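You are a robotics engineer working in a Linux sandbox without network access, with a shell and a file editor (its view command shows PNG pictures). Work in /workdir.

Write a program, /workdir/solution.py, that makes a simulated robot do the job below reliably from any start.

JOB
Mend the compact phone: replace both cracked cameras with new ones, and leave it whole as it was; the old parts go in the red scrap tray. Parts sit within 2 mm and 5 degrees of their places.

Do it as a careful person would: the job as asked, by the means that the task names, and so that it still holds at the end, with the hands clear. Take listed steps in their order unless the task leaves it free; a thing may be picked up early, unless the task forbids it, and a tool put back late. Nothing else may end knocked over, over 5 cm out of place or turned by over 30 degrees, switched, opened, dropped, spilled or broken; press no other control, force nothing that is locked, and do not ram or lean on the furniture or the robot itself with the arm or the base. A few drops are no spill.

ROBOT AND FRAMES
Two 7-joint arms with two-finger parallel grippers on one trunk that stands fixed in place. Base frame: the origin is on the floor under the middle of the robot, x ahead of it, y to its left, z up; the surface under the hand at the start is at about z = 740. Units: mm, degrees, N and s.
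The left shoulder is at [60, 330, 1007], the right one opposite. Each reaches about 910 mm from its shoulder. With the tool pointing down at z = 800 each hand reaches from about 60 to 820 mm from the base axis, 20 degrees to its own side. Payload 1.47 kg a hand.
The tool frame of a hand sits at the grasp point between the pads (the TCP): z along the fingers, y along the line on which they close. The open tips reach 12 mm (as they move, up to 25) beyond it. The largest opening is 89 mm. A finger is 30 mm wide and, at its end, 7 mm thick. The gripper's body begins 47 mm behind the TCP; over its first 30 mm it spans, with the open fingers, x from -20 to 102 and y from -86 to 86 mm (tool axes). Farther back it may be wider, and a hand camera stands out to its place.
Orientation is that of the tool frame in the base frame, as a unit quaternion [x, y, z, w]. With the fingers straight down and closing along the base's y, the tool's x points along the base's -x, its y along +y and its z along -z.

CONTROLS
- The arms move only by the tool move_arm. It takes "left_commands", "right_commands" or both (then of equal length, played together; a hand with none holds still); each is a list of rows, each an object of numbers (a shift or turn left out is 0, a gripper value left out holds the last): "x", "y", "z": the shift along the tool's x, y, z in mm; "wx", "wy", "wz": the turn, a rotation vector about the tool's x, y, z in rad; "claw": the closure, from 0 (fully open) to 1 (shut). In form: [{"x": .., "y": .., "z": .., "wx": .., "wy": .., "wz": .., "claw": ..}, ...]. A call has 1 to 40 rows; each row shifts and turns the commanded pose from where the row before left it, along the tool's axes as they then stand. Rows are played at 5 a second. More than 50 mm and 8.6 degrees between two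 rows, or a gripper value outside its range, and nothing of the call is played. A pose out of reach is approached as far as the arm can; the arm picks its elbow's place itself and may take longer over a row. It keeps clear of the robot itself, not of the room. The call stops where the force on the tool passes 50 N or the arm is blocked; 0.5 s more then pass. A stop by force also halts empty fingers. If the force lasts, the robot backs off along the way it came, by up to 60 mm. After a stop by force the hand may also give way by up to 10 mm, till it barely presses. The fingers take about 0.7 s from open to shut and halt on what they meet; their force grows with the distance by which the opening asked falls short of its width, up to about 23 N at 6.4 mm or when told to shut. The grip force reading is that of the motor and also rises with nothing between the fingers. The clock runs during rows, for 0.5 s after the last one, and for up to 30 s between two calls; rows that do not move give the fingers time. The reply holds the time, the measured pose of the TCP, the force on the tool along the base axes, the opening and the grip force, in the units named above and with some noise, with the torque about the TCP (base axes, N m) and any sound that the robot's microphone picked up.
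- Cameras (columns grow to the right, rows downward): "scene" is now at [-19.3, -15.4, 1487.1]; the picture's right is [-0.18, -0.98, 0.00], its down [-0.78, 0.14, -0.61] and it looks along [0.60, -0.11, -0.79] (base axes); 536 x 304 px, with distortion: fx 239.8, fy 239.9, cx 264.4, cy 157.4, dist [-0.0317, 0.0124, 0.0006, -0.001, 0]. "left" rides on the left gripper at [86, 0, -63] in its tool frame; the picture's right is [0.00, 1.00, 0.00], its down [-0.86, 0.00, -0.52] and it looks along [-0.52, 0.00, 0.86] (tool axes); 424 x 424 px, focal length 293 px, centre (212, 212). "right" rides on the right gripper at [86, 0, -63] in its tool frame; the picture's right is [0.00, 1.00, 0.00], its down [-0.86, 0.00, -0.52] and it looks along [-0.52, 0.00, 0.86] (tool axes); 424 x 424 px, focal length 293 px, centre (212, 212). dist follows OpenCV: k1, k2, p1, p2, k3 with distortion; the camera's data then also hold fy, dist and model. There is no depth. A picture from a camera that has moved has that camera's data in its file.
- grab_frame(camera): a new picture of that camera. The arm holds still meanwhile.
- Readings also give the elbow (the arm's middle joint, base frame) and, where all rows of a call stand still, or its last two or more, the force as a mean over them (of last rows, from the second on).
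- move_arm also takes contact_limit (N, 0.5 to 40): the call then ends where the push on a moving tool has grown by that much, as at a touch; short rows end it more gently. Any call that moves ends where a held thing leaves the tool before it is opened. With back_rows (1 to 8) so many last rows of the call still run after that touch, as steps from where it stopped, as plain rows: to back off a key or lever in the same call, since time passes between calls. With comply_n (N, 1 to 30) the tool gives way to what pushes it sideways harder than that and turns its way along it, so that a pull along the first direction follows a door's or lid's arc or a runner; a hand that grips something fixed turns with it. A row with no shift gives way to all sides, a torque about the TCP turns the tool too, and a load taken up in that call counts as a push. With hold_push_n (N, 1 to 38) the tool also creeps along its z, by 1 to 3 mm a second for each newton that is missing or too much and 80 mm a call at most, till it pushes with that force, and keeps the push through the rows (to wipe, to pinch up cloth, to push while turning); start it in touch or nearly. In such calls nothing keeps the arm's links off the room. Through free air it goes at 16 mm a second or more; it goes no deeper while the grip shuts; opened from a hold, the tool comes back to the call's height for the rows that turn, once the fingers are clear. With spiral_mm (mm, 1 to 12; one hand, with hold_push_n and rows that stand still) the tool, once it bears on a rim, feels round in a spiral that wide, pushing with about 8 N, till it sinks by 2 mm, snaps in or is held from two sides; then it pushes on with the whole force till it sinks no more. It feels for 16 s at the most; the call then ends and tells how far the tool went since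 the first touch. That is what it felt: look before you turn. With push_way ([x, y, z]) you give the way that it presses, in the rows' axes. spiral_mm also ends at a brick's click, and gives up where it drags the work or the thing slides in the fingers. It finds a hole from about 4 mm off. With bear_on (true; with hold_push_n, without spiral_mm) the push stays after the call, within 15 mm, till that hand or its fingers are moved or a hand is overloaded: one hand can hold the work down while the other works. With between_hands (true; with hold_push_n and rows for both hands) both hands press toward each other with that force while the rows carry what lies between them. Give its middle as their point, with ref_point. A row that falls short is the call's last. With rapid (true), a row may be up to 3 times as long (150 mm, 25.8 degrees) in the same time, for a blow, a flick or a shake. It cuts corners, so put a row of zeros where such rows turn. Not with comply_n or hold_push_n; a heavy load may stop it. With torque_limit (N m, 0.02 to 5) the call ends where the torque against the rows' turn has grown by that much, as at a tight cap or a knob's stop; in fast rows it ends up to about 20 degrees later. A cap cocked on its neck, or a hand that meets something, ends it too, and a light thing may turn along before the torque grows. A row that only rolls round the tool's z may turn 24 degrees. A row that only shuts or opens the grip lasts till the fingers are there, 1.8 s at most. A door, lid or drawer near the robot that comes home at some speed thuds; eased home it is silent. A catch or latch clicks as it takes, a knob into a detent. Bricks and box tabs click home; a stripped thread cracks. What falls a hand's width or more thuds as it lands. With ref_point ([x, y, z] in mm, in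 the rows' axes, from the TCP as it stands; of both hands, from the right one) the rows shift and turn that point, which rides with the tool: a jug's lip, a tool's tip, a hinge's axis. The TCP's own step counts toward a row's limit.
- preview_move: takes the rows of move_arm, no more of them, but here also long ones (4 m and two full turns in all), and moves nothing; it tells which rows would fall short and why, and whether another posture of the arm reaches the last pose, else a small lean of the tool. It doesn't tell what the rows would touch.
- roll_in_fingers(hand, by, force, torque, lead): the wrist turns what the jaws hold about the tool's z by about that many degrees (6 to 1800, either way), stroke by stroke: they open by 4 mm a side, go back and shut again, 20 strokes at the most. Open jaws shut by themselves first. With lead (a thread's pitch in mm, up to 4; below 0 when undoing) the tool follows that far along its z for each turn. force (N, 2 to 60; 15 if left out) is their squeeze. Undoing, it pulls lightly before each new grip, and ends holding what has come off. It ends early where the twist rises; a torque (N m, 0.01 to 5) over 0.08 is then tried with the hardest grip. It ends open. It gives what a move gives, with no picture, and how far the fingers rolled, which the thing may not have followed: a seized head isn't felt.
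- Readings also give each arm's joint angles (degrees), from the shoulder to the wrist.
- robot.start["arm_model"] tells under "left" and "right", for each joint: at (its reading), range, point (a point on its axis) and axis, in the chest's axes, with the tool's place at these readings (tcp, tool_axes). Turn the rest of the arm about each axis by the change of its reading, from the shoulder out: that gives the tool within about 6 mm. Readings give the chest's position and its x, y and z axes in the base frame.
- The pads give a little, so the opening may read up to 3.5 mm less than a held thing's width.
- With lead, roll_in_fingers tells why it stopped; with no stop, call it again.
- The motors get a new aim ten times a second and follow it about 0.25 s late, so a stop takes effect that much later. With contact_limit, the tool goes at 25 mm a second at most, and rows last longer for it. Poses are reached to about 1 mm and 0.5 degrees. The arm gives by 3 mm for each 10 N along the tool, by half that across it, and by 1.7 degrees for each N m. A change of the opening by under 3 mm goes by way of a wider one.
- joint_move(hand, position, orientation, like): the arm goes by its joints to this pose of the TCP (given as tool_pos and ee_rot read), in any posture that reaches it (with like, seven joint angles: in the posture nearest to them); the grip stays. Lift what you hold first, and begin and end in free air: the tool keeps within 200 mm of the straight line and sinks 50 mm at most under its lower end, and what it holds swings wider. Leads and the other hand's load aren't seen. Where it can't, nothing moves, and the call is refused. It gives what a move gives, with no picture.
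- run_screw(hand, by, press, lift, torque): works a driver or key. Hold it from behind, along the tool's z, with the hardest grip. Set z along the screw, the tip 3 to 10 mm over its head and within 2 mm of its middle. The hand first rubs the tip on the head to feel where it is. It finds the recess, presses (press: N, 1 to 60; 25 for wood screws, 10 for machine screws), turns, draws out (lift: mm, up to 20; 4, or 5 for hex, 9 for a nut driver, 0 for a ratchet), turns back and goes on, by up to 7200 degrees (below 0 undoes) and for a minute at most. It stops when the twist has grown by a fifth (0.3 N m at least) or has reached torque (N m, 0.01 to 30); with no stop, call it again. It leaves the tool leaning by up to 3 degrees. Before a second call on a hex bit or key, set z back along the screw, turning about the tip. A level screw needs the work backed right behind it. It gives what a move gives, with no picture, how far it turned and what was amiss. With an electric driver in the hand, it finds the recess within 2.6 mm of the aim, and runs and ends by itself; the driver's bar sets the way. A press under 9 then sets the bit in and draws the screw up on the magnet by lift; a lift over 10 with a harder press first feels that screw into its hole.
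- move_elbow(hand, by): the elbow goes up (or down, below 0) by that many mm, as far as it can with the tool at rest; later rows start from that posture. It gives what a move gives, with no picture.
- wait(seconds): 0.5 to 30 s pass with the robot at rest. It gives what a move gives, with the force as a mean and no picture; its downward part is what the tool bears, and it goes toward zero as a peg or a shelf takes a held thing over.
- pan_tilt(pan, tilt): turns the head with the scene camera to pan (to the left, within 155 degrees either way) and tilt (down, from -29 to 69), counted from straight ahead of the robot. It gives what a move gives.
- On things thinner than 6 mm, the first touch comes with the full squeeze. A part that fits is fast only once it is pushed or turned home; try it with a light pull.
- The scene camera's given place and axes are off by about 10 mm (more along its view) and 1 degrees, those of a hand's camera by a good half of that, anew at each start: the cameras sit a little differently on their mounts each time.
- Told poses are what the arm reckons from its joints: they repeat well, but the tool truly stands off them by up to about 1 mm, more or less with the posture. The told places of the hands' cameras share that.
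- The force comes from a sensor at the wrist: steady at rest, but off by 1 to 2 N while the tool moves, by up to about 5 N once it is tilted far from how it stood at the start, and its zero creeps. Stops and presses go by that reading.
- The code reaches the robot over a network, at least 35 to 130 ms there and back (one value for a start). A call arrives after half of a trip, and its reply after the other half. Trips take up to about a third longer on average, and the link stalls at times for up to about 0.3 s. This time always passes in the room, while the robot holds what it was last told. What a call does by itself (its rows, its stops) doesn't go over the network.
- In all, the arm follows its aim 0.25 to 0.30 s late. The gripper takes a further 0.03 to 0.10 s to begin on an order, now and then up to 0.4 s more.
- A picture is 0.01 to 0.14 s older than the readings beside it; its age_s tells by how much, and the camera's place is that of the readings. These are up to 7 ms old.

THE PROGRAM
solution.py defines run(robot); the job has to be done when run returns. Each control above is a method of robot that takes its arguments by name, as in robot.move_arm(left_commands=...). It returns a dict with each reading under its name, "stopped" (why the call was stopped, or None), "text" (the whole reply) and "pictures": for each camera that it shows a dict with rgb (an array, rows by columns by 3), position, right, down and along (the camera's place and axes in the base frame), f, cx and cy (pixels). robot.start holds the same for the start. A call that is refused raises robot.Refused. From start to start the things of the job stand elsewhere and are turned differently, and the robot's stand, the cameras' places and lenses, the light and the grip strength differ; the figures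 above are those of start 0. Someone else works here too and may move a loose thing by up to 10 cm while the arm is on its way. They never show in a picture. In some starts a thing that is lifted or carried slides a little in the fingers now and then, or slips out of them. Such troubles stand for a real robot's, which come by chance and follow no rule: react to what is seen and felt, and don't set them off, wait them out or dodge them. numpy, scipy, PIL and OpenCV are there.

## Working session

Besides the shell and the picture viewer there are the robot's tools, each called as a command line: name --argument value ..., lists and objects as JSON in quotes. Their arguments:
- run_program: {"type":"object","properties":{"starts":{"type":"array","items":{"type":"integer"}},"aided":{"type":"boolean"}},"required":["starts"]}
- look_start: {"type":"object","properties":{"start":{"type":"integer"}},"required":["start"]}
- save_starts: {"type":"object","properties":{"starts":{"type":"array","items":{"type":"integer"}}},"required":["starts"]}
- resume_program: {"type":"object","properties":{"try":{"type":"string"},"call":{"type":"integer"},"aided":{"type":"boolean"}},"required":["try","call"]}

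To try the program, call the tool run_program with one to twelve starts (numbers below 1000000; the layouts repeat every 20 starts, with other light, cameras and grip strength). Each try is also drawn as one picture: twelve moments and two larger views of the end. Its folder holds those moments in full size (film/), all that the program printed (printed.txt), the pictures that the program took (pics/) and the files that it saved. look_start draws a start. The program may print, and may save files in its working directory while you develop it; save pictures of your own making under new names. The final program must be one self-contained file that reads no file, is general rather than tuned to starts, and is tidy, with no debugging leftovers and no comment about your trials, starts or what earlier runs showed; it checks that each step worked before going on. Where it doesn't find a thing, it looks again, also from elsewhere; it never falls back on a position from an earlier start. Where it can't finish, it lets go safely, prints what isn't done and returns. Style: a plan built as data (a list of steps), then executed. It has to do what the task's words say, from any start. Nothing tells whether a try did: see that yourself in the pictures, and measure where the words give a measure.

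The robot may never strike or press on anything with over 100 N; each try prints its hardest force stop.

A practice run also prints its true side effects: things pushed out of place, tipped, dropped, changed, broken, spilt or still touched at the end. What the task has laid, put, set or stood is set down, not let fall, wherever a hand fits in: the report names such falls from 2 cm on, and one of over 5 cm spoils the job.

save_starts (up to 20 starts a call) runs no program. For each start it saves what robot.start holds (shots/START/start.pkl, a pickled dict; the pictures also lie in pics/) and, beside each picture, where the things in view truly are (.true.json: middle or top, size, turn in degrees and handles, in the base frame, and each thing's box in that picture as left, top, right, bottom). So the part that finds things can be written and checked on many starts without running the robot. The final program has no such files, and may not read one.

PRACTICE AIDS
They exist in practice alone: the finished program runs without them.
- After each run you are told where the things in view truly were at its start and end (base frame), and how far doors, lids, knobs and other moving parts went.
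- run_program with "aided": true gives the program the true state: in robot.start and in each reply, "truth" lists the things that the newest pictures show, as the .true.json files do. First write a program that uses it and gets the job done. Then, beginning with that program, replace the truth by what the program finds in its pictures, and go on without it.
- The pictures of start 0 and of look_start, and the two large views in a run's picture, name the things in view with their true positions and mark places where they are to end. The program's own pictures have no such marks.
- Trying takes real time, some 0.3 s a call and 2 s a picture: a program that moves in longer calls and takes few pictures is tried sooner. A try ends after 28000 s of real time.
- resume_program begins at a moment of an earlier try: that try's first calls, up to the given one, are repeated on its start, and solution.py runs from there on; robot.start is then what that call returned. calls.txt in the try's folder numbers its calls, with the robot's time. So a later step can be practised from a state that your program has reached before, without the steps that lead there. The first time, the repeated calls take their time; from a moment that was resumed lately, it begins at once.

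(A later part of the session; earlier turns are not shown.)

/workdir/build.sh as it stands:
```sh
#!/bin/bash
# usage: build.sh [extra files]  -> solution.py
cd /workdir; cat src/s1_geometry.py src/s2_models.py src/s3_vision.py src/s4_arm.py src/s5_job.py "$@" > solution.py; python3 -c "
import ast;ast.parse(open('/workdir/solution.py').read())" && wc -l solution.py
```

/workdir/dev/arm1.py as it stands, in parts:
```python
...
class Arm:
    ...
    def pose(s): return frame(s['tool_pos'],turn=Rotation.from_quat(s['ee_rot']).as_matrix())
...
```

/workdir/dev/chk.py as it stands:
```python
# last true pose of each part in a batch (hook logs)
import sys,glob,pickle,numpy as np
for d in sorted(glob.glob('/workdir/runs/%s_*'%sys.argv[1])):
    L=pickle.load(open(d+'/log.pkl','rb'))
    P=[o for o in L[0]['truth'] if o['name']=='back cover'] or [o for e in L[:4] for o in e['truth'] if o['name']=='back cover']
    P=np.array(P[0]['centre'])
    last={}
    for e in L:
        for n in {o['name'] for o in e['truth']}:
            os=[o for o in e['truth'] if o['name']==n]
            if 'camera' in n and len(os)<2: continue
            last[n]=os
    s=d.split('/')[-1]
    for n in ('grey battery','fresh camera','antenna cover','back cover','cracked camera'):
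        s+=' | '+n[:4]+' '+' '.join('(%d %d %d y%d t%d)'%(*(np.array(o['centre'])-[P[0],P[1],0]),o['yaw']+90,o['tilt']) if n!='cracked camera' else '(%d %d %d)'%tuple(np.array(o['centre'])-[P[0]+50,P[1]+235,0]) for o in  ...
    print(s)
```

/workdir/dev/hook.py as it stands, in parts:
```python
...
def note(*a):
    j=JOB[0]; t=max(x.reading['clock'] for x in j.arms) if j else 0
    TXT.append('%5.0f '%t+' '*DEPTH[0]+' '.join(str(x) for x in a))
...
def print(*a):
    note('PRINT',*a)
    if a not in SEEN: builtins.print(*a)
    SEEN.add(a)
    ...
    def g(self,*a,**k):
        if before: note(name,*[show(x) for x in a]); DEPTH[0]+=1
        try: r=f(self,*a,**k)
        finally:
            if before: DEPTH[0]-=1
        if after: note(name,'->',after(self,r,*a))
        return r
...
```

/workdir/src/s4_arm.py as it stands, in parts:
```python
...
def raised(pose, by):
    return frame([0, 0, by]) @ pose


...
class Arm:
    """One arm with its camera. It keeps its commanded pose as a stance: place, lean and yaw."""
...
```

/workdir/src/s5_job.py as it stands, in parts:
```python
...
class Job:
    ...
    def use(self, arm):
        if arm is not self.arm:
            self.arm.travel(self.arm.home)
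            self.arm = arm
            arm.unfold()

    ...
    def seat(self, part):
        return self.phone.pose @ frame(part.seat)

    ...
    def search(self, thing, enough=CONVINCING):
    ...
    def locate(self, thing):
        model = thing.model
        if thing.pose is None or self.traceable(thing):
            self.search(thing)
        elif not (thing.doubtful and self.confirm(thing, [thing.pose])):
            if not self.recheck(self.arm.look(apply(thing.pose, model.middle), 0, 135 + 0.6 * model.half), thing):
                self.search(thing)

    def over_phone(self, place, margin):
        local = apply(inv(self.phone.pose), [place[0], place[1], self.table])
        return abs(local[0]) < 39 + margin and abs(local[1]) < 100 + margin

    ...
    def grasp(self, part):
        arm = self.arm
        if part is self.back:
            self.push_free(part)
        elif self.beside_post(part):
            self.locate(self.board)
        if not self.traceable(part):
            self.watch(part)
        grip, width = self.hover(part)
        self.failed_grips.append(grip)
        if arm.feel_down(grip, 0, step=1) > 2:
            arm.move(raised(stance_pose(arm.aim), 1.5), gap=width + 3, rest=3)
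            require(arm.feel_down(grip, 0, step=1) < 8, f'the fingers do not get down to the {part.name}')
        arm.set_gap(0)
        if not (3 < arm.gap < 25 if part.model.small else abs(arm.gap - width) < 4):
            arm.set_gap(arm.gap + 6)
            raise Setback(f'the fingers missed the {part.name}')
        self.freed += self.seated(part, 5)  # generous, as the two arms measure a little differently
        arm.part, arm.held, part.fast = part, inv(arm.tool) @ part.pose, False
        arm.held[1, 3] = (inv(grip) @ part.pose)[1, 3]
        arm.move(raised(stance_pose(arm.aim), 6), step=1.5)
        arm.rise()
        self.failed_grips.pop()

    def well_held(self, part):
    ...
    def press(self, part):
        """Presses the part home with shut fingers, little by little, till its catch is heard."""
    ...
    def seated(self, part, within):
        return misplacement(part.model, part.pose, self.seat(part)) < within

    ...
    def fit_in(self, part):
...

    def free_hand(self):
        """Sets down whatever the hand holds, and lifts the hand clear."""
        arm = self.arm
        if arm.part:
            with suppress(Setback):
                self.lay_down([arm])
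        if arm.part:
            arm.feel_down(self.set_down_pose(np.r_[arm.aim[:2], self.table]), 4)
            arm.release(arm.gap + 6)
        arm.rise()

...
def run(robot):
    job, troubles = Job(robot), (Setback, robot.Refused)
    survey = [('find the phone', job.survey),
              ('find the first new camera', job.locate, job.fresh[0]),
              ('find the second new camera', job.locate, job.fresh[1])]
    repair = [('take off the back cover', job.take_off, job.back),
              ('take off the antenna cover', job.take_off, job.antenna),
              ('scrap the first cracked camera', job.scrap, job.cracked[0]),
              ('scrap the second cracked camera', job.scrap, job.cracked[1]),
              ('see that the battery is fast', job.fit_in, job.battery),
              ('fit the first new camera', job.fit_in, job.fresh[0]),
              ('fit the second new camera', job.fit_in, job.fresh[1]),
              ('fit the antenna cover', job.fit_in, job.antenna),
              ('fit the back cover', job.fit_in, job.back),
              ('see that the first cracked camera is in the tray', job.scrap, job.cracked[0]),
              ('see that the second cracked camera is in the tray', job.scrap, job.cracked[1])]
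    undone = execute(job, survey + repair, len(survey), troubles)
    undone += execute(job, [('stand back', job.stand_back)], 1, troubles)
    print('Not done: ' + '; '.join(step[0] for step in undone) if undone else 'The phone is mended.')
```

```bash
cd /workdir && grep -n -A42 "fit_in battery" runs/050_start323/trace.txt | cut -c1-175 | head -60; grep faked runs/050_*/trace.txt
```

```text
100:  201 fit_in battery
101-  211  unfold -> [2.8, -2.0, 0.9, 117.1, 0.0, 65.1, -86.3]
102-  215  recheck -> battery v37 True 0.86 T(680.1 63.6 766.8 y-0.0 t0.1) seat [-0.1 -0.1 -0. ] y0.1 mis 0.23
103-  215  press battery
104-  231  grasp battery
105-  239   recheck -> battery v39 True 0.75 T(680.4 63.4 767.6 y-0.1 t0.1) seat [ 0.2 -0.3  0.8] y-0.0 mis 0.35
106-  243   feel_down -> -0.24 xy [-0.1  0.2] F [-0.1, 0.1, -0.1] gap 52.9
107-  245   set_gap -> 45.9 F [-0.1, -0.4, 0.1]
108-  247   ~ heard: pop F [-0.7, -0.3, -0.8] z 799.3
109-  248  lay_down [right right]
110-  248 PRINT see that the battery is fast: there is no room to lay the battery down
111-  248 lay_down [right]
112-  250 feel_down -> 30.00 xy [ 0.6 20.2] F [0.1, -0.4, 0.1] gap 45.9
113-  251 set_gap -> 51.6 F [-0.1, -0.1, 0.0]
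114:  252 fit_in battery
115-  253     * grey battery (681.0, 49.0, 771.0) -90.0 3
116-  256  sightings -> battery v40 [[0.33 T(681.1 56.8 774.9 y0.3 t12.0)] [0.29 T(680.7 55.9 768.3 y-0.2 t12.0)]]
117-  256  inspect -> battery at [681.   53.9 770.3]: [0.58 T(680.6 54.4 768.5 y0.0 t3.1)]
118-  256  confirm -> battery False -1.00 T(681.0 53.9 770.3 y-0.1 t0.1)
119-  262  recheck -> battery v42 True 0.62 T(680.8 55.1 770.4 y0.6 t0.1)
120-  262  grasp battery
121-  268   recheck -> battery v44 False 0.42 T(680.8 55.1 770.4 y0.6 t0.1)
122-  268   search battery
123-  270    sightings -> battery v45 [[0.30 T(686.8 56.2 771.3 y0.3 t0.0)] [0.29 T(687.1 56.1 771.0 y-179.9 t0.0)]]
124-  275    sightings -> battery v46 [[0.67 T(680.4 55.3 770.3 y1.0 t0.0)] [0.31 T(687.4 55.6 770.8 y0.5 t0.0)]]
125-  284    sightings -> battery v47 [[0.28 T(680.9 55.6 767.9 y-0.2 t12.0)] [0.26 T(687.1 55.5 770.7 y0.3 t0.0)]]
126-  284    inspect -> battery at [680.4  55.3 770.3]: [0.67 T(680.8 54.7 769.2 y0.4 t1.8)]
127-  284    confirm -> battery True -1.00 T(680.8 54.7 769.2 y0.4 t1.8)
128-  288   set_gap -> 53.7 F [-0.3, -0.3, -0.1]
129-  293   feel_down -> -0.15 xy [-1.  -1.2] F [0.1, -0.3, -0.5] gap 53.7
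130-  295   set_gap -> 45.9 F [-0.1, -0.5, -0.3]
131-  297  insert battery
132-  301      * grey battery (680.0, 57.0, 775.0) -91.0 1
133-  301   measure_held -> [0.67, 0.5, 0.67, 0.4, 0.39] 0.67 held [0.14, 0.19, -1.07] rot [-1.1 -0.3 -0.6] phone T(680.2 50.1 740.3 y-0.1 t0.1)
134-  305   ~ heard: snap F [-4.6, -2.8, 0.4] z 792.8
135-  305   feel_down -> 0.47 xy [-0.2 -0.2] F [-4.6, -2.8, 0.4] gap 45.9
136-  307   set_gap -> 53.2 F [-0.1, -0.1, -0.4]
137-  309  recheck -> battery v50 True 0.87 T(679.9 63.6 766.9 y-0.2 t0.0) seat [-0.3 -0.   0. ] y-0.1 mis 0.38
138-  309 fit_in new camera
139-  314  sightings -> new camera v51 [[0.88 T(577.4 -85.6 748.9 y6.1 t0.0)] [0.88 T(577.4 -85.6 748.9 y5.9 t0.0)]]
140-  314  inspect -> new camera at [577.5 -84.2 751.3]: [0.80 T(577.4 -84.0 751.6 y5.8 t0.0)]
141-  314  confirm -> new camera True -1.00 T(577.4 -84.0 751.6 y5.8 t0.0)
142-  314  grasp new camera
143-  321   recheck -> new camera v54 True 0.80 T(577.5 -84.3 751.5 y6.2 t0.0)
144-  326   feel_down -> -0.77 xy [0.5 0.4] F [-0.2, -0.3, -0.1] gap 27.5
145-  327   set_gap -> 12.7 F [-0.4, -0.2, -0.3]
146-  330  insert new camera
147-  334      * fresh camera (693.0, 2.0, 777.0) -90.0 0
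148-  334   measure_held -> [0.67, 0.56, 0.66, 0.29, 0.64] 0.67 held [0.0, -0.77, 0.78] rot [-0.  -0.  -0.6] phone T(680.2 50.1 740.3 y-0.1 t0.1)
149-  337   feel_down -> 2.87 xy [ 0.4 -0.2] F [-0.6, -0.1, 0.1] gap 12.7
150-  339   set_gap -> 18.9 F [-0.4, -0.1, -0.4]
151-  341     * fresh camera (693.0, 3.0, 772.0) -90.0 0
152-  341  recheck -> new camera v56 True 0.76 T(693.5 -3.0 766.4 y0.6 t0.0) seat [ 0.4 -0.4  0.5] y0.7 mis 0.68
153-  341  press new camera
154-  347   ~ heard: snap F [-0.3, -0.1, 0.6] z 799.5
155-  351     * fresh camera (693.0, 3.0, 771.0) -90.0 0
156-  351  recheck -> new camera v57 True 0.77 T(693.2 -2.2 766.5 y0.4 t0.0) seat [0.1 0.5 0.5] y0.5 mis 0.56
runs/050_start223/trace.txt:  128  PRINT faked pop; battery grip [  0.  -21.   24.9] back [  0.  -25.   22.9]
runs/050_start322/trace.txt:  135  PRINT faked pop; battery grip (0, -6, 24.9) back (0, -5, 22.9)
runs/050_start323/trace.txt:  130  PRINT faked pop; battery grip [  0.  -21.   24.9] back [  0.  -25.   22.9]
runs/050_start330/trace.txt:  117  PRINT faked pop; battery grip (0, -6, 24.9) back (0, -5, 22.9)
```

```bash
cd /workdir && n=$(grep -n "fit_in antenna" runs/050_start223/trace.txt | head -1 | cut -d: -f1); sed -n "$n,\$p" runs/050_start223/trace.txt | grep -v sightings | cut -c1-165 | head -170
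```

```text
  500 fit_in antenna cover
  505  inspect -> antenna cover at [552.5 157.6 740.3]: [0.89 T(552.0 157.7 740.6 y-0.0 t0.0)]
  505  confirm -> antenna cover True -1.00 T(552.0 157.7 740.6 y-0.0 t0.0)
  505  grasp antenna cover
  511   recheck -> antenna cover v87 True 0.88 T(552.2 157.9 740.7 y-0.1 t0.0)
  516   feel_down -> 1.13 xy [-0.1  0.4] F [0.3, -0.1, -0.2] gap 60.9
  518   set_gap -> 0.0 F [-0.3, -0.3, 6.1]
  521   set_gap -> 5.2 F [-0.4, -0.2, 0.7]
  521 PRINT fit the antenna cover: the fingers missed the antenna cover
  522 fit_in antenna cover
  526  inspect -> antenna cover at [552.2 157.9 740.7]: [0.86 T(552.4 157.5 740.3 y-0.3 t0.0)]
  526  confirm -> antenna cover True -1.00 T(552.4 157.5 740.3 y-0.3 t0.0)
  526  grasp antenna cover
  536   recheck -> antenna cover v91 True 0.88 T(552.6 157.3 740.3 y-0.3 t0.0)
  542   feel_down -> -0.15 xy [0.2 0. ] F [0.6, -0.1, 0.0] gap 60.5
  544   set_gap -> 46.0 F [0.4, 0.1, -0.2]
  546  lay_down [right right]
  552   feel_down -> 0.31 xy [0.6 0.2] F [0.4, -0.3, 0.2] gap 46.0
  553   set_gap -> 57.5 F [0.4, -0.1, -0.2]
  561     * antenna cover (552.0, 158.0, 742.0) -90.0 0
  561  recheck -> antenna cover v92 True 0.87 T(552.8 157.9 740.1 y0.1 t0.0)
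  561  grasp antenna cover
  570   recheck -> antenna cover v94 True 0.88 T(552.9 158.1 740.3 y0.3 t0.0)
  576   feel_down -> -0.29 xy [ 0. -0.] F [0.1, 0.1, -0.5] gap 60.5
  577   set_gap -> 46.0 F [0.2, 0.3, -0.6]
  580  lay_down [right right]
  586   feel_down -> 0.45 xy [0.4 0.4] F [0.0, -0.1, 0.4] gap 46.0
  587   set_gap -> 57.5 F [0.0, -0.1, -0.1]
  595  recheck -> antenna cover v95 True 0.82 T(552.4 157.9 740.1 y-0.0 t0.0)
  595  grasp antenna cover
  604   recheck -> antenna cover v97 True 0.86 T(552.5 158.2 740.3 y-0.1 t0.0)
  610   feel_down -> -0.31 xy [0.1 0.5] F [0.1, 0.1, -0.3] gap 60.5
  612   set_gap -> 46.0 F [0.5, 0.0, -0.4]
  614  lay_down [right right]
  620   feel_down -> 0.47 xy [-0.2  0.1] F [0.2, 0.0, 0.4] gap 46.0
  621   set_gap -> 57.5 F [-0.1, -0.3, 0.1]
  629  recheck -> antenna cover v98 True 0.87 T(552.2 157.5 740.1 y-0.1 t0.0)
  629  grasp antenna cover
  638   recheck -> antenna cover v100 True 0.88 T(552.2 157.8 740.3 y-0.1 t0.0)
  644   feel_down -> -0.52 xy [0.2 0.5] F [0.1, -0.3, -0.8] gap 60.5
  645   set_gap -> 46.0 F [0.0, -0.3, -0.7]
  648  lay_down [right right]
  654   feel_down -> 0.39 xy [0.6 0.6] F [-0.2, -0.1, 0.0] gap 46.0
  655   set_gap -> 58.4 F [-0.1, -0.2, -0.3]
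  662     * antenna cover (553.0, 158.0, 742.0) -90.0 0
  662  recheck -> antenna cover v101 True 0.86 T(552.9 157.7 740.1 y-0.2 t0.0)
  662  grasp antenna cover
  672   recheck -> antenna cover v103 True 0.80 T(553.2 158.4 740.3 y0.1 t0.0)
  678   feel_down -> -0.83 xy [-0.6  0.1] F [-0.2, -0.3, -0.6] gap 60.5
  679   set_gap -> 46.0 F [0.0, 0.0, -0.4]
  682  lay_down [right right]
  688   feel_down -> 0.09 xy [0.6 0.4] F [0.4, -0.1, -0.2] gap 46.0
  689   set_gap -> 57.5 F [0.0, -0.3, -0.5]
  696  recheck -> antenna cover v104 True 0.84 T(552.6 157.7 740.1 y0.3 t0.0)
  696  grasp antenna cover
  706   recheck -> antenna cover v106 True 0.86 T(552.9 157.7 740.3 y0.3 t0.0)
  712   feel_down -> -0.31 xy [-0.4  0.5] F [0.5, -0.3, -0.6] gap 60.5
  713   set_gap -> 46.0 F [1.0, -0.3, -0.4]
  716  lay_down [right right]
  722   feel_down -> 0.27 xy [0.3 1. ] F [0.5, 0.0, 0.0] gap 46.0
  723   set_gap -> 58.4 F [0.3, -0.2, -0.7]
  730  recheck -> antenna cover v107 True 0.89 T(552.3 158.7 740.1 y0.2 t0.0)
  730 PRINT fit the antenna cover: the antenna cover cannot be gripped as it has to be
  730 fit_in antenna cover
  734  inspect -> antenna cover at [552.3 158.7 740.1]: [0.89 T(552.2 158.8 740.5 y0.3 t0.0)]
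  734  confirm -> antenna cover True -1.00 T(552.2 158.8 740.5 y0.3 t0.0)
  734  grasp antenna cover
  745   recheck -> antenna cover v111 True 0.85 T(552.5 158.6 740.6 y0.1 t0.0)
  751   feel_down -> 0.70 xy [-0.1 -0.3] F [0.0, -0.5, -0.6] gap 60.5
  752   set_gap -> 46.0 F [0.1, -0.3, -0.7]
  755  lay_down [right right]
  761   feel_down -> 0.66 xy [0.7 0.1] F [0.0, -0.1, -0.5] gap 46.0
  762   set_gap -> 58.4 F [0.1, -0.2, -0.8]
  770  recheck -> antenna cover v112 True 0.81 T(552.5 157.7 740.1 y0.1 t0.0)
  770  grasp antenna cover
  779   recheck -> antenna cover v114 True 0.85 T(552.6 158.0 740.3 y0.1 t0.0)
  784   feel_down -> -0.34 xy [ 0.4 -0.1] F [0.3, 0.0, -0.6] gap 60.5
  786   set_gap -> 46.0 F [0.3, 0.1, -0.5]
  788  lay_down [right right]
  794   feel_down -> 0.50 xy [0.7 0. ] F [0.5, 0.3, -0.5] gap 46.0
  796   set_gap -> 57.5 F [0.4, 0.0, -0.5]
  803  recheck -> antenna cover v115 True 0.82 T(552.6 157.5 740.1 y0.0 t0.0)
  803  grasp antenna cover
  812   recheck -> antenna cover v117 True 0.88 T(552.8 157.3 740.3 y0.2 t0.0)
  818   feel_down -> -0.78 xy [0.  0.1] F [0.2, -0.1, -0.7] gap 60.5
  819   set_gap -> 46.0 F [0.0, 0.0, -0.8]
  822  lay_down [right right]
  828   feel_down -> 0.04 xy [ 0.5 -0.1] F [0.3, -0.1, -0.1] gap 46.0
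  829   set_gap -> 58.4 F [0.2, -0.2, -0.4]
  836  recheck -> antenna cover v118 True 0.88 T(552.5 157.3 740.1 y0.3 t0.0)
  836  grasp antenna cover
  845   recheck -> antenna cover v120 True 0.86 T(552.4 157.6 740.3 y0.3 t0.0)
  851   feel_down -> -0.48 xy [0.3 0.2] F [0.5, -0.4, -0.1] gap 60.5
  852   set_gap -> 46.0 F [0.5, -0.6, -0.3]
  855  lay_down [right right]
  861   feel_down -> 0.14 xy [0.  0.2] F [0.8, -0.3, 0.1] gap 46.0
  863   set_gap -> 58.4 F [0.4, -0.2, -0.2]
  870  recheck -> antenna cover v121 True 0.82 T(552.0 157.9 740.1 y0.2 t0.0)
  870  grasp antenna cover
  879   recheck -> antenna cover v123 True 0.90 T(552.4 158.1 740.3 y0.2 t0.0)
  885   feel_down -> -0.37 xy [0.4 0.1] F [0.3, 0.0, -0.6] gap 60.5
  886   set_gap -> 46.0 F [0.3, 0.0, -0.5]
  889  lay_down [right right]
  895   feel_down -> 0.23 xy [0.2 0.5] F [0.4, -0.6, 0.1] gap 46.0
  896   set_gap -> 57.5 F [0.2, -0.6, -0.2]
  904  recheck -> antenna cover v124 True 0.86 T(552.4 157.3 740.1 y0.1 t0.0)
  904  grasp antenna cover
  913   recheck -> antenna cover v126 True 0.84 T(552.5 157.8 740.3 y0.3 t0.0)
  918   feel_down -> -0.71 xy [-0.   0.4] F [0.0, -0.2, -0.5] gap 60.5
  920   set_gap -> 46.0 F [0.2, -0.4, -0.6]
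  923  lay_down [right right]
  929   feel_down -> 0.37 xy [0.1 0.1] F [0.3, -0.3, 0.0] gap 46.0
  930   set_gap -> 58.4 F [0.1, -0.3, -0.4]
  938  recheck -> antenna cover v127 True 0.83 T(552.3 157.5 740.1 y0.3 t0.0)
  938 PRINT fit the antenna cover: the antenna cover cannot be gripped as it has to be
  938 fit_in antenna cover
  942  inspect -> antenna cover at [552.3 157.5 740.1]: [0.88 T(552.4 157.6 740.4 y0.2 t0.0)]
  942  confirm -> antenna cover True -1.00 T(552.4 157.6 740.4 y0.2 t0.0)
  942  grasp antenna cover
  952      * antenna cover (600.0, 232.0, 742.0) -78.0 0
  952   recheck -> antenna cover v131 False 0.00 T(552.4 157.6 740.4 y0.2 t0.0)
  952   search antenna cover
  966    inspect -> antenna cover at [599.8 232.3 741.3]: [0.89 T(600.1 232.0 740.1 y11.5 t0.0)]
  966    confirm -> antenna cover True -1.00 T(600.1 232.0 740.1 y11.5 t0.0)
  968   set_gap -> 60.5 F [0.6, -0.6, -0.1]
  968 PRINT fit the antenna cover: the antenna cover lies out of reach
  968 fit_in antenna cover
  973  inspect -> antenna cover at [600.1 232.  740.1]: [0.87 T(600.1 232.2 740.4 y11.6 t0.0)]
  973  confirm -> antenna cover True -1.00 T(600.1 232.2 740.4 y11.6 t0.0)
  984  unfold -> [-2.2, -2.1, 6.0, 117.1, 0.1, 65.0, 94.0]
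  984  grasp antenna cover
  988   recheck -> antenna cover v138 True 0.79 T(599.0 232.8 740.2 y11.7 t0.0)
  994   feel_down -> 0.27 xy [ 0.  -0.4] F [0.4, -0.6, -0.8] gap 60.5
  995   set_gap -> 46.0 F [0.6, -0.7, -0.4]
  998  lay_down [right left]
 1004   feel_down -> 0.40 xy [0.1 0.4] F [0.6, -0.9, -0.2] gap 46.0
 1006   set_gap -> 58.4 F [0.7, -1.1, -0.4]
 1008     * antenna cover (539.0, 171.0, 742.0) -90.0 0
 1008  recheck -> antenna cover v139 True 0.89 T(538.3 171.4 739.7 y-0.4 t0.0)
 1018  unfold -> [-0.2, -2.1, 4.0, 117.1, 0.1, 64.9, -86.6]
 1018  grasp antenna cover
 1024   recheck -> antenna cover v141 True 0.89 T(539.5 170.8 739.9 y-0.2 t0.0)
 1030   feel_down -> -0.44 xy [-0.3  0.3] F [0.4, -0.3, -0.2] gap 60.9
 1031   set_gap -> 46.0 F [0.1, -0.7, 0.1]
 1034  insert antenna cover
 1039      * antenna cover (680.0, 9.0, 777.0) -90.0 0
 1039   measure_held -> [0.95, 0.95, 0.95, 0.36, 0.34] 0.95 held [0.01, -0.53, -0.19] rot [-0.3 -0.2  0. ] phone T(680.3 49.6 739.9 y0.0 t0.1)
 1043   ~ heard: snap F [1.6, 0.8, -1.5] z 792.1
 1043   feel_down -> 0.67 xy [-0.   0.6] F [1.6, 0.8, -1.5] gap 46.0
 1044   set_gap -> 53.5 F [0.6, -0.3, 0.0]
 1046  recheck -> antenna cover v143 True 0.87 T(680.1 9.0 767.5 y0.1 t0.0) seat [-0.3  0.5  0.6] y0.1 mis 0.65
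 1046 fit_in back cover
 1051  inspect -> back cover at [576.5  50.1 739.7]: [0.93 T(576.3 50.1 739.6 y-0.0 t0.0)]
 1051  confirm -> back cover True -1.00 T(576.3 50.1 739.6 y-0.0 t0.0)
 1051  grasp back cover
 1051   push_free -> 
 1058   recheck -> back cover v147 True 0.95 T(576.3 50.1 739.6 y0.0 t0.0)
 1064   feel_down -> -0.03 xy [0.1 0.6] F [0.6, -0.3, -0.6] gap 74.3
 1065   set_gap -> 60.1 F [0.7, -0.3, -0.5]
 1068  insert back cover
 1072      * back cover (680.0, 50.0, 778.0) -90.0 0
 1072   measure_held -> [0.86, 0.57, 0.58, 0.33, 0.32] 0.86 held [0.01, -0.79, 0.13] rot [-0.3 -0.  -0. ] phone T(680.3 49.6 739.9 y0.0 t0.1)
 1077   ~ heard: snap F [3.1, 1.3, -0.6] z 788.4
 1077   feel_down -> -0.12 xy [-0. -0.] F [3.1, 1.3, -0.6] gap 60.1
 1078   set_gap -> 72.5 F [0.4, -0.5, -0.6]
 1080  recheck -> back cover v149 True 0.93 T(680.1 49.7 766.1 y0.0 t0.0) seat [-0.3  0.2  0.2] y-0.0 mis 0.36
 1080 scrap cracked camera
 1086  inspect -> scrap tray at [729.2 283.4 738.1]: [0.81 T(730.7 284.6 739.1 y0.0 t0.0)]
 1086  confirm -> scrap tray True -1.00 T(730.7 284.6 739.1 y0.0 t0.0)
 1091  inspect -> cracked camera at [702.6 308.6 743.5]: [0.75 T(702.8 308.8 743.2 y1.0 t0.0)]
```

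```bash
cd /workdir && cat > /tmp/st2.py <<'E'
import glob,re,numpy as np,collections
rows=collections.defaultdict(list)
for d in sorted(glob.glob('/workdir/runs/0[45]*_*/trace.txt')):
    T=open(d).read().split('\n'); table=None
    for i,l in enumerate(T):
        m=re.search(r'feel_down -> (-?[\d.]+) xy .* F \[(.*)\] gap ([\d.]+)',l)
        if m and i+1<len(T):
            k=i-1
            while k>0 and ('*' in T[k] or '~' in T[k]): k-=1
            p=re.search(r'recheck -> (.*) v\d+ True [\d.]+ T\(\S+ \S+ (\S+) ',T[k]); g=re.search(r'set_gap -> ([\d.]+) F \[(.*)\]',T[i+1]+T[i+2] if i+2<len(T) else '')
            if p and g and p[1]!='scrap tray': rows[p[1],float(p[2])>760].append((float(m[1]),float(m[2].split(',')[2]),float(g[1]),float(p[2]),d.split('/')[-2]))
for k,v in rows.items():
    h=np.array([r[0] for r in v]); print(k,len(v),'h pct',np.percentile(h,[0,5,50,95,100]).round(2),'misses',[r for r in v if r[2]<1])
    print('     high',[(r[0],r[1],r[2]) for r in v if r[0]>0.8][:14])
E
python3 /tmp/st2.py
```

```text
('back cover', True) 55 h pct [-0.77 -0.62 -0.01  0.42  0.53] misses []
     high []
('antenna cover', True) 56 h pct [-0.81 -0.65 -0.02  0.4   0.62] misses []
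     high []
('cracked camera', True) 107 h pct [-0.73 -0.55 -0.03  0.44  0.66] misses []
     high []
('new camera', False) 114 h pct [-1.1  -0.77 -0.06  0.62  1.16] misses []
     high [(0.85, 0.3, 12.8), (1.16, 0.1, 12.8)]
('antenna cover', False) 73 h pct [-1.16 -0.8  -0.32  0.67  1.13] misses [(-0.65, 0.5, 0.0, 739.9, '042_start242'), (1.13, -0.2, 0.0, 740.7, '050_start223')]
     high [(1.13, -0.2, 0.0)]
('back cover', False) 59 h pct [-0.9  -0.63  0.11  1.08  3.5 ] misses [(2.41, 0.1, 0.0, 740.1, '042_start240')]
     high [(2.19, 0.5, 60.0), (3.5, 0.2, 60.0), (0.96, -0.1, 60.0), (2.41, 0.1, 0.0), (0.81, -0.1, 60.1)]
('cracked camera', False) 6 h pct [-0.56 -0.49  0.14  8.04 10.51] misses []
     high [(10.51, -0.1, 12.8)]
('battery', True) 5 h pct [-0.24 -0.18  0.13  0.23  0.25] misses []
     high []
```

```bash
cd /workdir && python3 - <<'E'
p='src/s5_job.py'; s=open(p).read()
def sub(old,new):
    global s
    assert s.count(old)==1,old
    s=s.replace(old,new)
sub("        self.failed_grips.pop()\n","        self.failed_grips.clear()\n")
sub("""    def free_hand(self):
""","""    def secure(self, part):
        \"\"\"Presses home a part that a knock may have loosened; it is fitted anew only if it has left its seat.\"\"\"
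        if not part.fast:
            self.use(self.fitter)
            self.locate(part)
            if self.seated(part, 1.5):
                self.press(part)
                self.locate(part)
                part.fast = self.seated(part, 1.5)
            self.fit_in(part)

    def free_hand(self):
""")
sub("('see that the battery is fast', job.fit_in, job.battery)","('see that the battery is fast', job.secure, job.battery)")
open(p,'w').write(s)
E
cat > dev/miss.py <<'E'


# injected misses: the hand stops too high before it shuts
import sys,random
_feel4=Arm.feel_down; MISSED=[]; RNG4=[None]
def feel4(self,goal,beyond,step=0.7):
    f=sys._getframe(1)
    if f.f_code.co_name=='grasp':
        if RNG4[0] is None: RNG4[0]=random.Random(int(self.first_view.rgb.sum())+SALT4)
        part=f.f_locals['part']; key=(id(part),JOB[0].over_phone(part.pose[:3,3],0))
        if key not in MISSED and len(MISSED)<4 and RNG4[0].random()<0.55:
            MISSED.append(key); h=RNG4[0].choice([2.5,4,9] if part.model.small else [2,3.5,7])
            builtins.print('HIGH',part.name,h,'in phone' if key[1] else 'outside'); note('PRINT HIGH',part.name,h)
            return _feel4(self,raised(goal,h),beyond,step)
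    return _feel4(self,goal,beyond,step)
Arm.feel_down=feel4
SALT4=0
E
./build.sh dev/hook.py dev/miss.py
```

```text
1474 solution.py
```

run_program --starts '[343,340,341,342,350,346,347,353]' --aided true

```text
start 343: the program ran to its end; ended at 489 s after 353 calls; force stops 0; side effects: none; picture: runs/051_start343/film.png
truly, at the start (base frame, mm): fresh camera middle [527.0, -85.0, 755.0], turned -84.0 degrees; fresh camera middle [577.0, -80.0, 755.0], turned -84.0 degrees; back cover middle [680.0, 50.0, 771.0], turned -90.0 degrees; mend scrap top [730.0, 285.0, 744.0], turned -90.0 degrees; spares board middle [553.0, -87.0, 745.0], turned -84.0 degrees; red scrap tray middle [730.0, 285.0, 750.0], turned -90.0 degrees
truly, at the end (base frame, mm): antenna cover middle [680.0, 9.0, 770.0], turned -90.0 degrees; back cover middle [680.0, 50.0, 771.0], turned -90.0 degrees; cracked camera middle [701.0, 316.0, 748.0], turned -90.0 degrees; cracked camera middle [701.0, 278.0, 748.0], turned -90.0 degrees; mend scrap top [730.0, 285.0, 744.0], turned -90.0 degrees; front cover middle [588.0, 560.0, 749.0], turned -90.0 degrees
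HIGH cracked camera 4 in phone
scrap the second cracked camera: the fingers missed the cracked camera
HIGH new camera 2.5 outside
HIGH antenna cover 7 outside
fit the antenna cover: the fingers missed the antenna cover
The phone is mended.
cpu 25 clock   489  pics 84

start 340: the program ran to its end; ended at 434 s after 322 calls; force stops 0; side effects: none; picture: runs/051_start340/film.png
truly, at the start (base frame, mm): fresh camera middle [528.0, -294.0, 755.0], turned -99.0 degrees; fresh camera middle [578.0, -302.0, 755.0], turned -99.0 degrees; back cover middle [580.0, -50.0, 771.0], turned -90.0 degrees; cracked camera middle [593.0, -97.0, 771.0], turned -90.0 degrees; mend scrap top [630.0, 185.0, 744.0], turned -90.0 degrees; spares board middle [552.0, -303.0, 745.0], turned -99.0 degrees; red scrap tray middle [630.0, 185.0, 750.0], turned -90.0 degrees
truly, at the end (base frame, mm): back cover middle [580.0, -50.0, 771.0], turned -90.0 degrees; mend scrap top [630.0, 185.0, 744.0], turned -90.0 degrees; front cover middle [488.0, 460.0, 749.0], turned -90.0 degrees; screen window middle [570.0, 428.0, 752.0], turned -90.0 degrees; number keypad middle [570.0, 496.0, 754.0], turned -90.0 degrees; fascia parts board middle [560.0, 460.0, 745.0], turned -90.0 degrees; spares board middle [552.0, -303.0, 745.0], turned -99.0 degrees; back shell middle [475.0, 665.0, 745.0], turned -90.0 degrees; call keypad middle [645.0, 418.0, 754.0], turned -90.0 degrees; small screen middle [645.0, 488.0, 753.0], turned -90.0 degrees
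HIGH new camera 4 outside
HIGH antenna cover 7 outside
fit the antenna cover: the fingers missed the antenna cover
The phone is mended.
cpu 22 clock   434  pics 75

start 341: the program ran to its end; ended at 511 s after 397 calls; force stops 0; side effects: none; picture: runs/051_start341/film.png
truly, at the start (base frame, mm): fresh camera middle [618.0, -360.0, 755.0], turned -57.0 degrees; fresh camera middle [660.0, -333.0, 755.0], turned -57.0 degrees; back cover middle [630.0, -100.0, 771.0], turned -90.0 degrees; mend scrap top [680.0, 135.0, 744.0], turned -90.0 degrees; spares board middle [641.0, -350.0, 745.0], turned -57.0 degrees; red scrap tray middle [680.0, 135.0, 750.0], turned -90.0 degrees
truly, at the end (base frame, mm): back cover middle [630.0, -100.0, 771.0], turned -90.0 degrees; mend scrap top [680.0, 135.0, 744.0], turned -90.0 degrees; front cover middle [538.0, 410.0, 749.0], turned -90.0 degrees; back shell middle [525.0, 615.0, 745.0], turned -90.0 degrees; number keypad middle [620.0, 446.0, 754.0], turned -90.0 degrees; screen window middle [620.0, 378.0, 752.0], turned -90.0 degrees; fascia parts board middle [610.0, 410.0, 745.0], turned -90.0 degrees; spares board middle [641.0, -350.0, 745.0], turned -57.0 degrees
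HIGH back cover 3.5 in phone
take off the back cover: the fingers missed the back cover
HIGH antenna cover 7 in phone
take off the antenna cover: the fingers missed the antenna cover
HIGH cracked camera 2.5 in phone
scrap the second cracked camera: the fingers missed the cracked camera
scrap the second cracked camera: other parts were heard to come loose
HIGH antenna cover 7 outside
fit the antenna cover: the fingers missed the antenna cover
The phone is mended.
cpu 31 clock   511  pics 101

start 342: the program ran to its end; ended at 422 s after 348 calls; force stops 0; side effects: none; picture: runs/051_start342/film.png
truly, at the start (base frame, mm): fresh camera middle [522.0, -247.0, 755.0], turned -80.0 degrees; fresh camera middle [572.0, -238.0, 755.0], turned -80.0 degrees; back cover middle [680.0, -50.0, 771.0], turned -90.0 degrees; mend scrap top [730.0, 185.0, 744.0], turned -90.0 degrees; spares board middle [548.0, -247.0, 745.0], turned -80.0 degrees; red scrap tray middle [730.0, 185.0, 750.0], turned -90.0 degrees; front cover middle [588.0, 460.0, 749.0], turned -90.0 degrees
truly, at the end (base frame, mm): back cover middle [680.0, -50.0, 771.0], turned -90.0 degrees; mend scrap top [730.0, 185.0, 744.0], turned -90.0 degrees; front cover middle [588.0, 460.0, 749.0], turned -90.0 degrees; spares board middle [548.0, -247.0, 745.0], turned -80.0 degrees
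HIGH back cover 2 in phone
HIGH cracked camera 2.5 in phone
HIGH cracked camera 2.5 in phone
scrap the second cracked camera: the fingers missed the cracked camera
scrap the second cracked camera: other parts were heard to come loose
scrap the second cracked camera: the cracked camera slipped out of the fingers
HIGH new camera 4 outside
The phone is mended.
cpu 27 clock   422  pics 88

start 350: the program ran to its end; ended at 573 s after 413 calls; force stops 0; side effects: none; picture: runs/051_start350/film.png
truly, at the start (base frame, mm): fresh camera middle [574.0, -154.0, 755.0], turned -67.0 degrees; fresh camera middle [620.0, -134.0, 755.0], turned -67.0 degrees; back cover middle [680.0, 0.0, 771.0], turned -90.0 degrees; mend scrap top [730.0, 235.0, 744.0], turned -90.0 degrees; spares board middle [599.0, -148.0, 745.0], turned -67.0 degrees; red scrap tray middle [730.0, 235.0, 750.0], turned -90.0 degrees
truly, at the end (base frame, mm): antenna cover middle [680.0, -41.0, 770.0], turned -90.0 degrees; back cover middle [680.0, 0.0, 771.0], turned -90.0 degrees; cracked camera middle [704.0, 213.0, 748.0], turned -141.0 degrees; cracked camera middle [701.0, 265.0, 748.0], turned -90.0 degrees; mend scrap top [730.0, 235.0, 744.0], turned -90.0 degrees; front cover middle [588.0, 510.0, 749.0], turned -90.0 degrees
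HIGH antenna cover 2 in phone
take off the antenna cover: the fingers missed the antenna cover
take off the antenna cover: other parts were heard to come loose
HIGH cracked camera 9 in phone
scrap the second cracked camera: the fingers missed the cracked camera
HIGH new camera 2.5 outside
HIGH antenna cover 2 outside
fit the antenna cover: the fingers missed the antenna cover
fit the back cover: the back cover has not snapped in
The phone is mended.
cpu 29 clock   573  pics 98

start 346: the program ran to its end; ended at 499 s after 369 calls; force stops 0; side effects: none; picture: runs/051_start346/film.png
truly, at the start (base frame, mm): fresh camera middle [519.0, -143.0, 755.0], turned -80.0 degrees; fresh camera middle [568.0, -135.0, 755.0], turned -80.0 degrees; back cover middle [680.0, -50.0, 771.0], turned -90.0 degrees; mend scrap top [730.0, 185.0, 744.0], turned -90.0 degrees; spares board middle [544.0, -144.0, 745.0], turned -80.0 degrees; red scrap tray middle [730.0, 185.0, 750.0], turned -90.0 degrees
truly, at the end (base frame, mm): fresh camera middle [667.0, -97.0, 771.0], turned -90.0 degrees; fresh camera middle [693.0, -97.0, 771.0], turned -90.0 degrees; back cover middle [680.0, -50.0, 771.0], turned -90.0 degrees; mend scrap top [730.0, 185.0, 744.0], turned -90.0 degrees; front cover middle [588.0, 460.0, 749.0], turned -90.0 degrees
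HIGH antenna cover 2 in phone
take off the antenna cover: the fingers missed the antenna cover
take off the antenna cover: other parts were heard to come loose
HIGH cracked camera 2.5 in phone
scrap the first cracked camera: the fingers missed the cracked camera
HIGH antenna cover 7 outside
fit the antenna cover: the fingers missed the antenna cover
The phone is mended.
cpu 29 clock   499  pics 92

start 347: the program ran to its end; ended at 377 s after 310 calls; force stops 0; side effects: none; picture: runs/051_start347/film.png
truly, at the start (base frame, mm): fresh camera middle [633.0, -324.0, 755.0], turned -111.0 degrees; fresh camera middle [679.0, -342.0, 755.0], turned -111.0 degrees; back cover middle [680.0, -150.0, 771.0], turned -90.0 degrees; mend scrap top [730.0, 85.0, 744.0], turned -90.0 degrees; spares board middle [654.0, -338.0, 745.0], turned -111.0 degrees; red scrap tray middle [730.0, 85.0, 750.0], turned -90.0 degrees
truly, at the end (base frame, mm): back cover middle [680.0, -150.0, 771.0], turned -90.0 degrees; mend scrap top [730.0, 85.0, 744.0], turned -90.0 degrees; front cover middle [588.0, 360.0, 749.0], turned -90.0 degrees; back shell middle [575.0, 565.0, 745.0], turned -90.0 degrees
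HIGH antenna cover 3.5 in phone
take off the antenna cover: the fingers missed the antenna cover
take off the antenna cover: other parts were heard to come loose
The phone is mended.
cpu 21 clock   377  pics 74

start 353: the program ran to its end; ended at 392 s after 318 calls; force stops 0; side effects: none; picture: runs/051_start353/film.png
truly, at the start (base frame, mm): fresh camera middle [461.0, -170.0, 755.0], turned -57.0 degrees; fresh camera middle [503.0, -143.0, 755.0], turned -57.0 degrees; back cover middle [580.0, -50.0, 771.0], turned -90.0 degrees; cracked camera middle [567.0, -97.0, 771.0], turned -90.0 degrees; mend scrap top [630.0, 185.0, 744.0], turned -90.0 degrees; spares board middle [485.0, -161.0, 745.0], turned -57.0 degrees; red scrap tray middle [630.0, 185.0, 750.0], turned -90.0 degrees; screen window middle [570.0, 428.0, 752.0], turned -90.0 degrees; front cover middle [488.0, 460.0, 749.0], turned -90.0 degrees; compact phone leaflet middle [823.0, -181.0, 873.0], turned -83.0 degrees; call keypad middle [645.0, 418.0, 754.0], turned -90.0 degrees
truly, at the end (base frame, mm): fresh camera middle [567.0, -97.0, 771.0], turned -89.0 degrees; back cover middle [580.0, -50.0, 771.0], turned -90.0 degrees; cracked camera middle [604.0, 164.0, 748.0], turned -138.0 degrees; mend scrap top [630.0, 185.0, 744.0], turned -90.0 degrees; front cover middle [488.0, 460.0, 749.0], turned -90.0 degrees; screen window middle [570.0, 428.0, 752.0], turned -90.0 degrees; number keypad middle [570.0, 496.0, 754.0], turned -90.0 degrees; fascia parts board middle [560.0, 460.0, 745.0], turned -90.0 degrees; back shell middle [475.0, 665.0, 745.0], turned -90.0 degrees; call keypad middle [645.0, 418.0, 754.0], turned -90.0 degrees;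 small screen middle [645.0, 488.0, 753.0], turned -90.0 degrees; spares board middle [485.0, -161.0, 745.0], turned -57.0 degrees
HIGH cracked camera 2.5 in phone
scrap the first cracked camera: the fingers missed the cracked camera
scrap the first cracked camera: the arm was stopped on its way
fit the back cover: the back cover has not snapped in
The phone is mended.
cpu 24 clock   392  pics 78
```

```bash
cd /workdir && python3 dev/chk.py 051; for r in 350 353; do echo "== $r"; grep -A45 "fit_in back cover" runs/051_start$r/trace.txt | grep -v sightings | cut -c1-175 | head -36; done; grep -B14 -A8 "stopped on its way" runs/051_start353/trace.txt | grep -v sightings| cut -c1-200; grep -l "not snapped" runs/0[45]*/printed.txt
```

```text
051_start340 | grey (0 8 769 y0 t0) | fres (13 -47 771 y0 t0) (-13 -47 771 y0 t0) | ante (0 -41 770 y0 t0) | back (0 0 771 y0 t0) | crac (-26 -19 748) (-26 14 748)
051_start341 | grey (0 8 769 y0 t0) | fres (13 -47 771 y0 t0) (-13 -47 771 y0 t0) | ante (0 -41 770 y0 t0) | back (0 0 771 y0 t0) | crac (-26 -21 748) (-25 14 748)
051_start342 | grey (0 8 769 y0 t0) | fres (-13 -47 771 y0 t0) (13 -47 771 y0 t0) | ante (0 -41 770 y0 t0) | back (0 0 771 y0 t0) | crac (-26 -23 748) (32 -1 748)
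051_start343 | grey (0 8 769 y0 t0) | fres (-13 -47 771 y0 t0) (13 -47 771 y0 t0) | ante (0 -41 770 y0 t0) | back (0 0 771 y0 t0) | crac (-29 31 748) (-29 -7 748)
051_start346 | grey (0 8 769 y0 t0) | fres (-13 -47 771 y0 t0) (13 -47 771 y0 t0) | ante (0 -41 770 y0 t0) | back (0 0 771 y0 t0) | crac (-27 -22 748) (-27 14 748)
051_start347 | grey (0 8 769 y0 t0) | fres (-13 -47 771 y0 t0) (13 -47 771 y0 t0) | ante (0 -41 770 y0 t0) | back (0 0 771 y0 t0) | crac (-26 -22 748) (-26 15 748)
051_start350 | grey (0 8 769 y0 t0) | fres (-13 -47 771 y0 t0) (13 -47 771 y0 t0) | ante (0 -41 770 y0 t0) | back (0 0 771 y0 t0) | crac (-26 -22 748) (-29 30 748)
051_start353 | grey (0 8 769 y0 t0) | fres (13 -47 771 y-1 t0) (-13 -47 771 y1 t0) | ante (0 -41 770 y0 t0) | back (0 0 771 y0 t0) | crac (-26 -21 748) (-26 15 748)
== 350
  479 fit_in back cover
  485  inspect -> back cover at [576.5   2.6 740.4]: [0.73 T(576.2 2.7 740.4 y0.1 t1.1)]
  485  confirm -> back cover True -1.00 T(576.2 2.7 740.4 y0.1 t1.1)
  485  grasp back cover
  485   push_free -> 
  492   recheck -> back cover v84 True 0.85 T(576.9 2.4 740.1 y0.1 t1.1)
  498   feel_down -> -0.24 xy [0.3 0.3] F [-0.3, -0.3, -0.7] gap 74.8
  500   set_gap -> 60.1 F [-0.3, -0.2, -0.5]
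  503  insert back cover
  507      * back cover (680.0, 0.0, 778.0) -90.0 1
  507   measure_held -> [0.87, 0.64, 0.69, 0.64, 0.42] 0.87 held [-0.0, -0.4, 0.14] rot [0.  0.2 0. ] phone T(680.1 0.3 740.3 y0.0 t0.2)
  511   feel_down -> 1.27 xy [ 0.4 -0.1] F [-0.6, -0.2, -0.1] gap 60.1
  512   set_gap -> 72.0 F [-0.4, -0.2, -0.3]
  515     * back cover (680.0, 0.0, 772.0) -90.0 0
  515  recheck -> back cover v86 True 0.95 T(680.4 0.3 767.3 y0.1 t0.0) seat [0.2 0.1 1. ] y0.0 mis 0.29
  515  press back cover
  525   ~ heard: snap F [-2.0, -1.0, 4.6] z 798.8
  527   ~ heard: pop F [-0.2, -0.2, -0.4] z 803.9
  529  recheck -> back cover v87 True 0.96 T(680.3 0.6 767.4 y0.0 t0.0) seat [0.2 0.4 1.1] y-0.0 mis 0.47
  529 PRINT fit the back cover: the back cover has not snapped in
  529 fit_in back cover
  534  inspect -> back cover at [680.3   0.6 767.4]: [0.93 T(680.5 0.6 767.5 y0.0 t0.0)]
  534  confirm -> back cover True -1.00 T(680.5 0.6 767.5 y0.0 t0.0) seat [0.4 0.4 1.2] y-0.0 mis 0.58
  534  press back cover
  544   ~ heard: snap F [-1.0, 0.3, 2.4] z 798.5
  548  recheck -> back cover v90 True 0.95 T(680.1 0.1 766.3 y0.0 t0.0) seat [ 0.  -0.1 -0. ] y-0.0 mis 0.10
  548 scrap cracked camera
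  554  inspect -> scrap tray at [729.7 234.1 739.6]: [0.84 T(730.6 235.6 739.5 y0.1 t0.0)]
  554  confirm -> scrap tray True -1.00 T(730.6 235.6 739.5 y0.1 t0.0)
  561  inspect -> cracked camera at [700.3 210.2 744. ]: [0.81 T(700.4 210.3 743.8 y-50.4 t0.0)]
  561  confirm -> cracked camera True -1.00 T(700.4 210.3 743.8 y-50.4 t0.0)
  561 scrap cracked camera
  564  recheck -> scrap tray v95 True 0.91 T(730.8 235.6 739.2 y0.1 t0.0)
  568  inspect -> cracked camera at [700.6 259.5 744. ]: [0.80 T(700.8 261.0 743.9 y0.4 t0.0)]
  568  confirm -> cracked camera True -1.00 T(700.8 261.0 743.9 y0.4 t0.0)
  573 PRINT The phone is mended.
== 353
  306 fit_in back cover
  310  inspect -> back cover at [477.4 -10.6 739.6]: [0.93 T(477.4 -10.4 739.7 y0.1 t0.1)]
  310  confirm -> back cover True -1.00 T(477.4 -10.4 739.7 y0.1 t0.1)
  310  grasp back cover
  310   push_free -> 
  317   recheck -> back cover v64 True 0.90 T(477.6 -10.6 739.6 y0.1 t0.1)
  323   feel_down -> 0.50 xy [-0.2 -0.2] F [-0.2, 0.3, 0.6] gap 74.7
  325   set_gap -> 59.9 F [-0.1, 0.2, 0.6]
  328  insert back cover
  332      * back cover (580.0, -49.0, 778.0) -90.0 0
  332   measure_held -> [0.89, 0.57, 0.63, 0.3, 0.42] 0.89 held [0.02, 0.19, -0.11] rot [-0.1  0.   0. ] phone T(579.5 -50.6 740.0 y0.1 t0.1)
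  336   feel_down -> 1.12 xy [0.  0.2] F [0.2, 0.0, 1.0] gap 59.9
  337   set_gap -> 72.5 F [0.0, 0.0, 0.5]
  339     * back cover (580.0, -50.0, 772.0) -90.0 0
  339  recheck -> back cover v66 True 0.93 T(579.8 -50.4 766.8 y-0.1 t0.0) seat [0.3 0.3 0.9] y-0.1 mis 0.57
  339  press back cover
  348   ~ heard: snap F [-1.7, -0.7, 6.5] z 798.8
  350   ~ heard: pop F [0.2, 0.3, 0.5] z 804.0
  352  recheck -> back cover v67 True 0.94 T(579.6 -50.3 766.8 y-0.1 t0.1) seat [0.1 0.3 0.8] y-0.1 mis 0.47
  352 PRINT fit the back cover: the back cover has not snapped in
  352 fit_in back cover
  356  inspect -> back cover at [579.6 -50.3 766.8]: [0.93 T(579.7 -50.3 767.0 y-0.1 t0.2)]
  356  confirm -> back cover True -1.00 T(579.7 -50.3 767.0 y-0.1 t0.2) seat [0.2 0.3 1. ] y-0.1 mis 0.56
  356  press back cover
  366   ~ heard: snap F [-1.8, -1.0, 5.2] z 797.9
  370  recheck -> back cover v70 True 0.94 T(579.6 -50.8 765.8 y-0.1 t0.1) seat [ 0.1 -0.2 -0.2] y-0.1 mis 0.29
  370 scrap cracked camera
  375  inspect -> scrap tray at [629.9 184.3 739.2]: [0.86 T(629.7 184.7 739.1 y-179.8 t0.0)]
  375  confirm -> scrap tray True -1.00 T(629.7 184.7 739.1 y-179.8 t0.0)
  380  inspect -> cracked camera at [599.9 159.5 743.4]: [0.78 T(600.0 159.9 743.6 y-48.3 t0.0)]
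  380  confirm -> cracked camera True -1.00 T(600.0 159.9 743.6 y-48.3 t0.0)
  380 scrap cracked camera
  384  recheck -> scrap tray v75 True 0.88 T(629.9 184.5 739.2 y-179.9 t0.0)
  388  inspect -> cracked camera at [600.2 196.3 743.4]: [0.81 T(599.4 197.1 745.1 y-45.8 t0.9)]
  388  confirm -> cracked camera True -1.00 T(599.4 197.1 745.1 y-45.8 t0.9)
  392 PRINT The phone is mended.
   94  recheck -> antenna cover v19 True 0.94 T(507.1 97.4 739.7 y0.1 t0.0)
   94 scrap cracked camera
   99  inspect -> scrap tray at [635.  185.6 739.8]: [0.88 T(629.6 184.5 738.9 y-179.9 t0.1)]
   99  confirm -> scrap tray True -1.00 T(629.6 184.5 738.9 y-179.9 t0.1)
  102  recheck -> cracked camera v22 True 0.75 T(566.7 -103.4 765.5 y0.5 t0.1) seat [ 0.2  0.1 -0. ] y0.4 mis 0.28
  102  grasp cracked camera
  107   recheck -> cracked camera v24 True 0.77 T(566.3 -103.3 765.6 y0.2 t0.1) seat [-0.2  0.2  0.1] y0.1 mis 0.36
  108   PRINT HIGH cracked camera 2.5
  111   feel_down -> 0.60 xy [0.2 0.4] F [0.3, 0.1, -0.1] gap 14.4
  112   set_gap -> 0.0 F [-0.3, 0.3, 3.1]
  114   set_gap -> 8.5 F [0.7, 0.1, 0.6]
  114 PRINT scrap the first cracked camera: the fingers missed the cracked camera
  115 ~ STOP stopped in row 1 (right hand): the held thing left the tool; the commanded pose is now the measured one
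  115 PRINT scrap the first cracked camera: the arm was stopped on its way
  115 scrap cracked camera
  120  inspect -> scrap tray at [629.6 184.5 738.9]: [0.85 T(629.7 184.4 739.2 y-179.8 t0.0)]
  120  confirm -> scrap tray True -1.00 T(629.7 184.4 739.2 y-179.8 t0.0)
  126  inspect -> cracked camera at [ 566.3 -103.3  765.6]: [0.81 T(566.5 -102.9 765.9 y-0.0 t0.0)]
  126  confirm -> cracked camera True -1.00 T(566.5 -102.9 765.9 y-0.0 t0.0) seat [0.  0.6 0.3] y-0.1 mis 0.63
  126  grasp cracked camera
runs/040_start33/printed.txt
runs/041_start219/printed.txt
runs/045_start302/printed.txt
runs/051_start350/printed.txt
runs/051_start353/printed.txt
```

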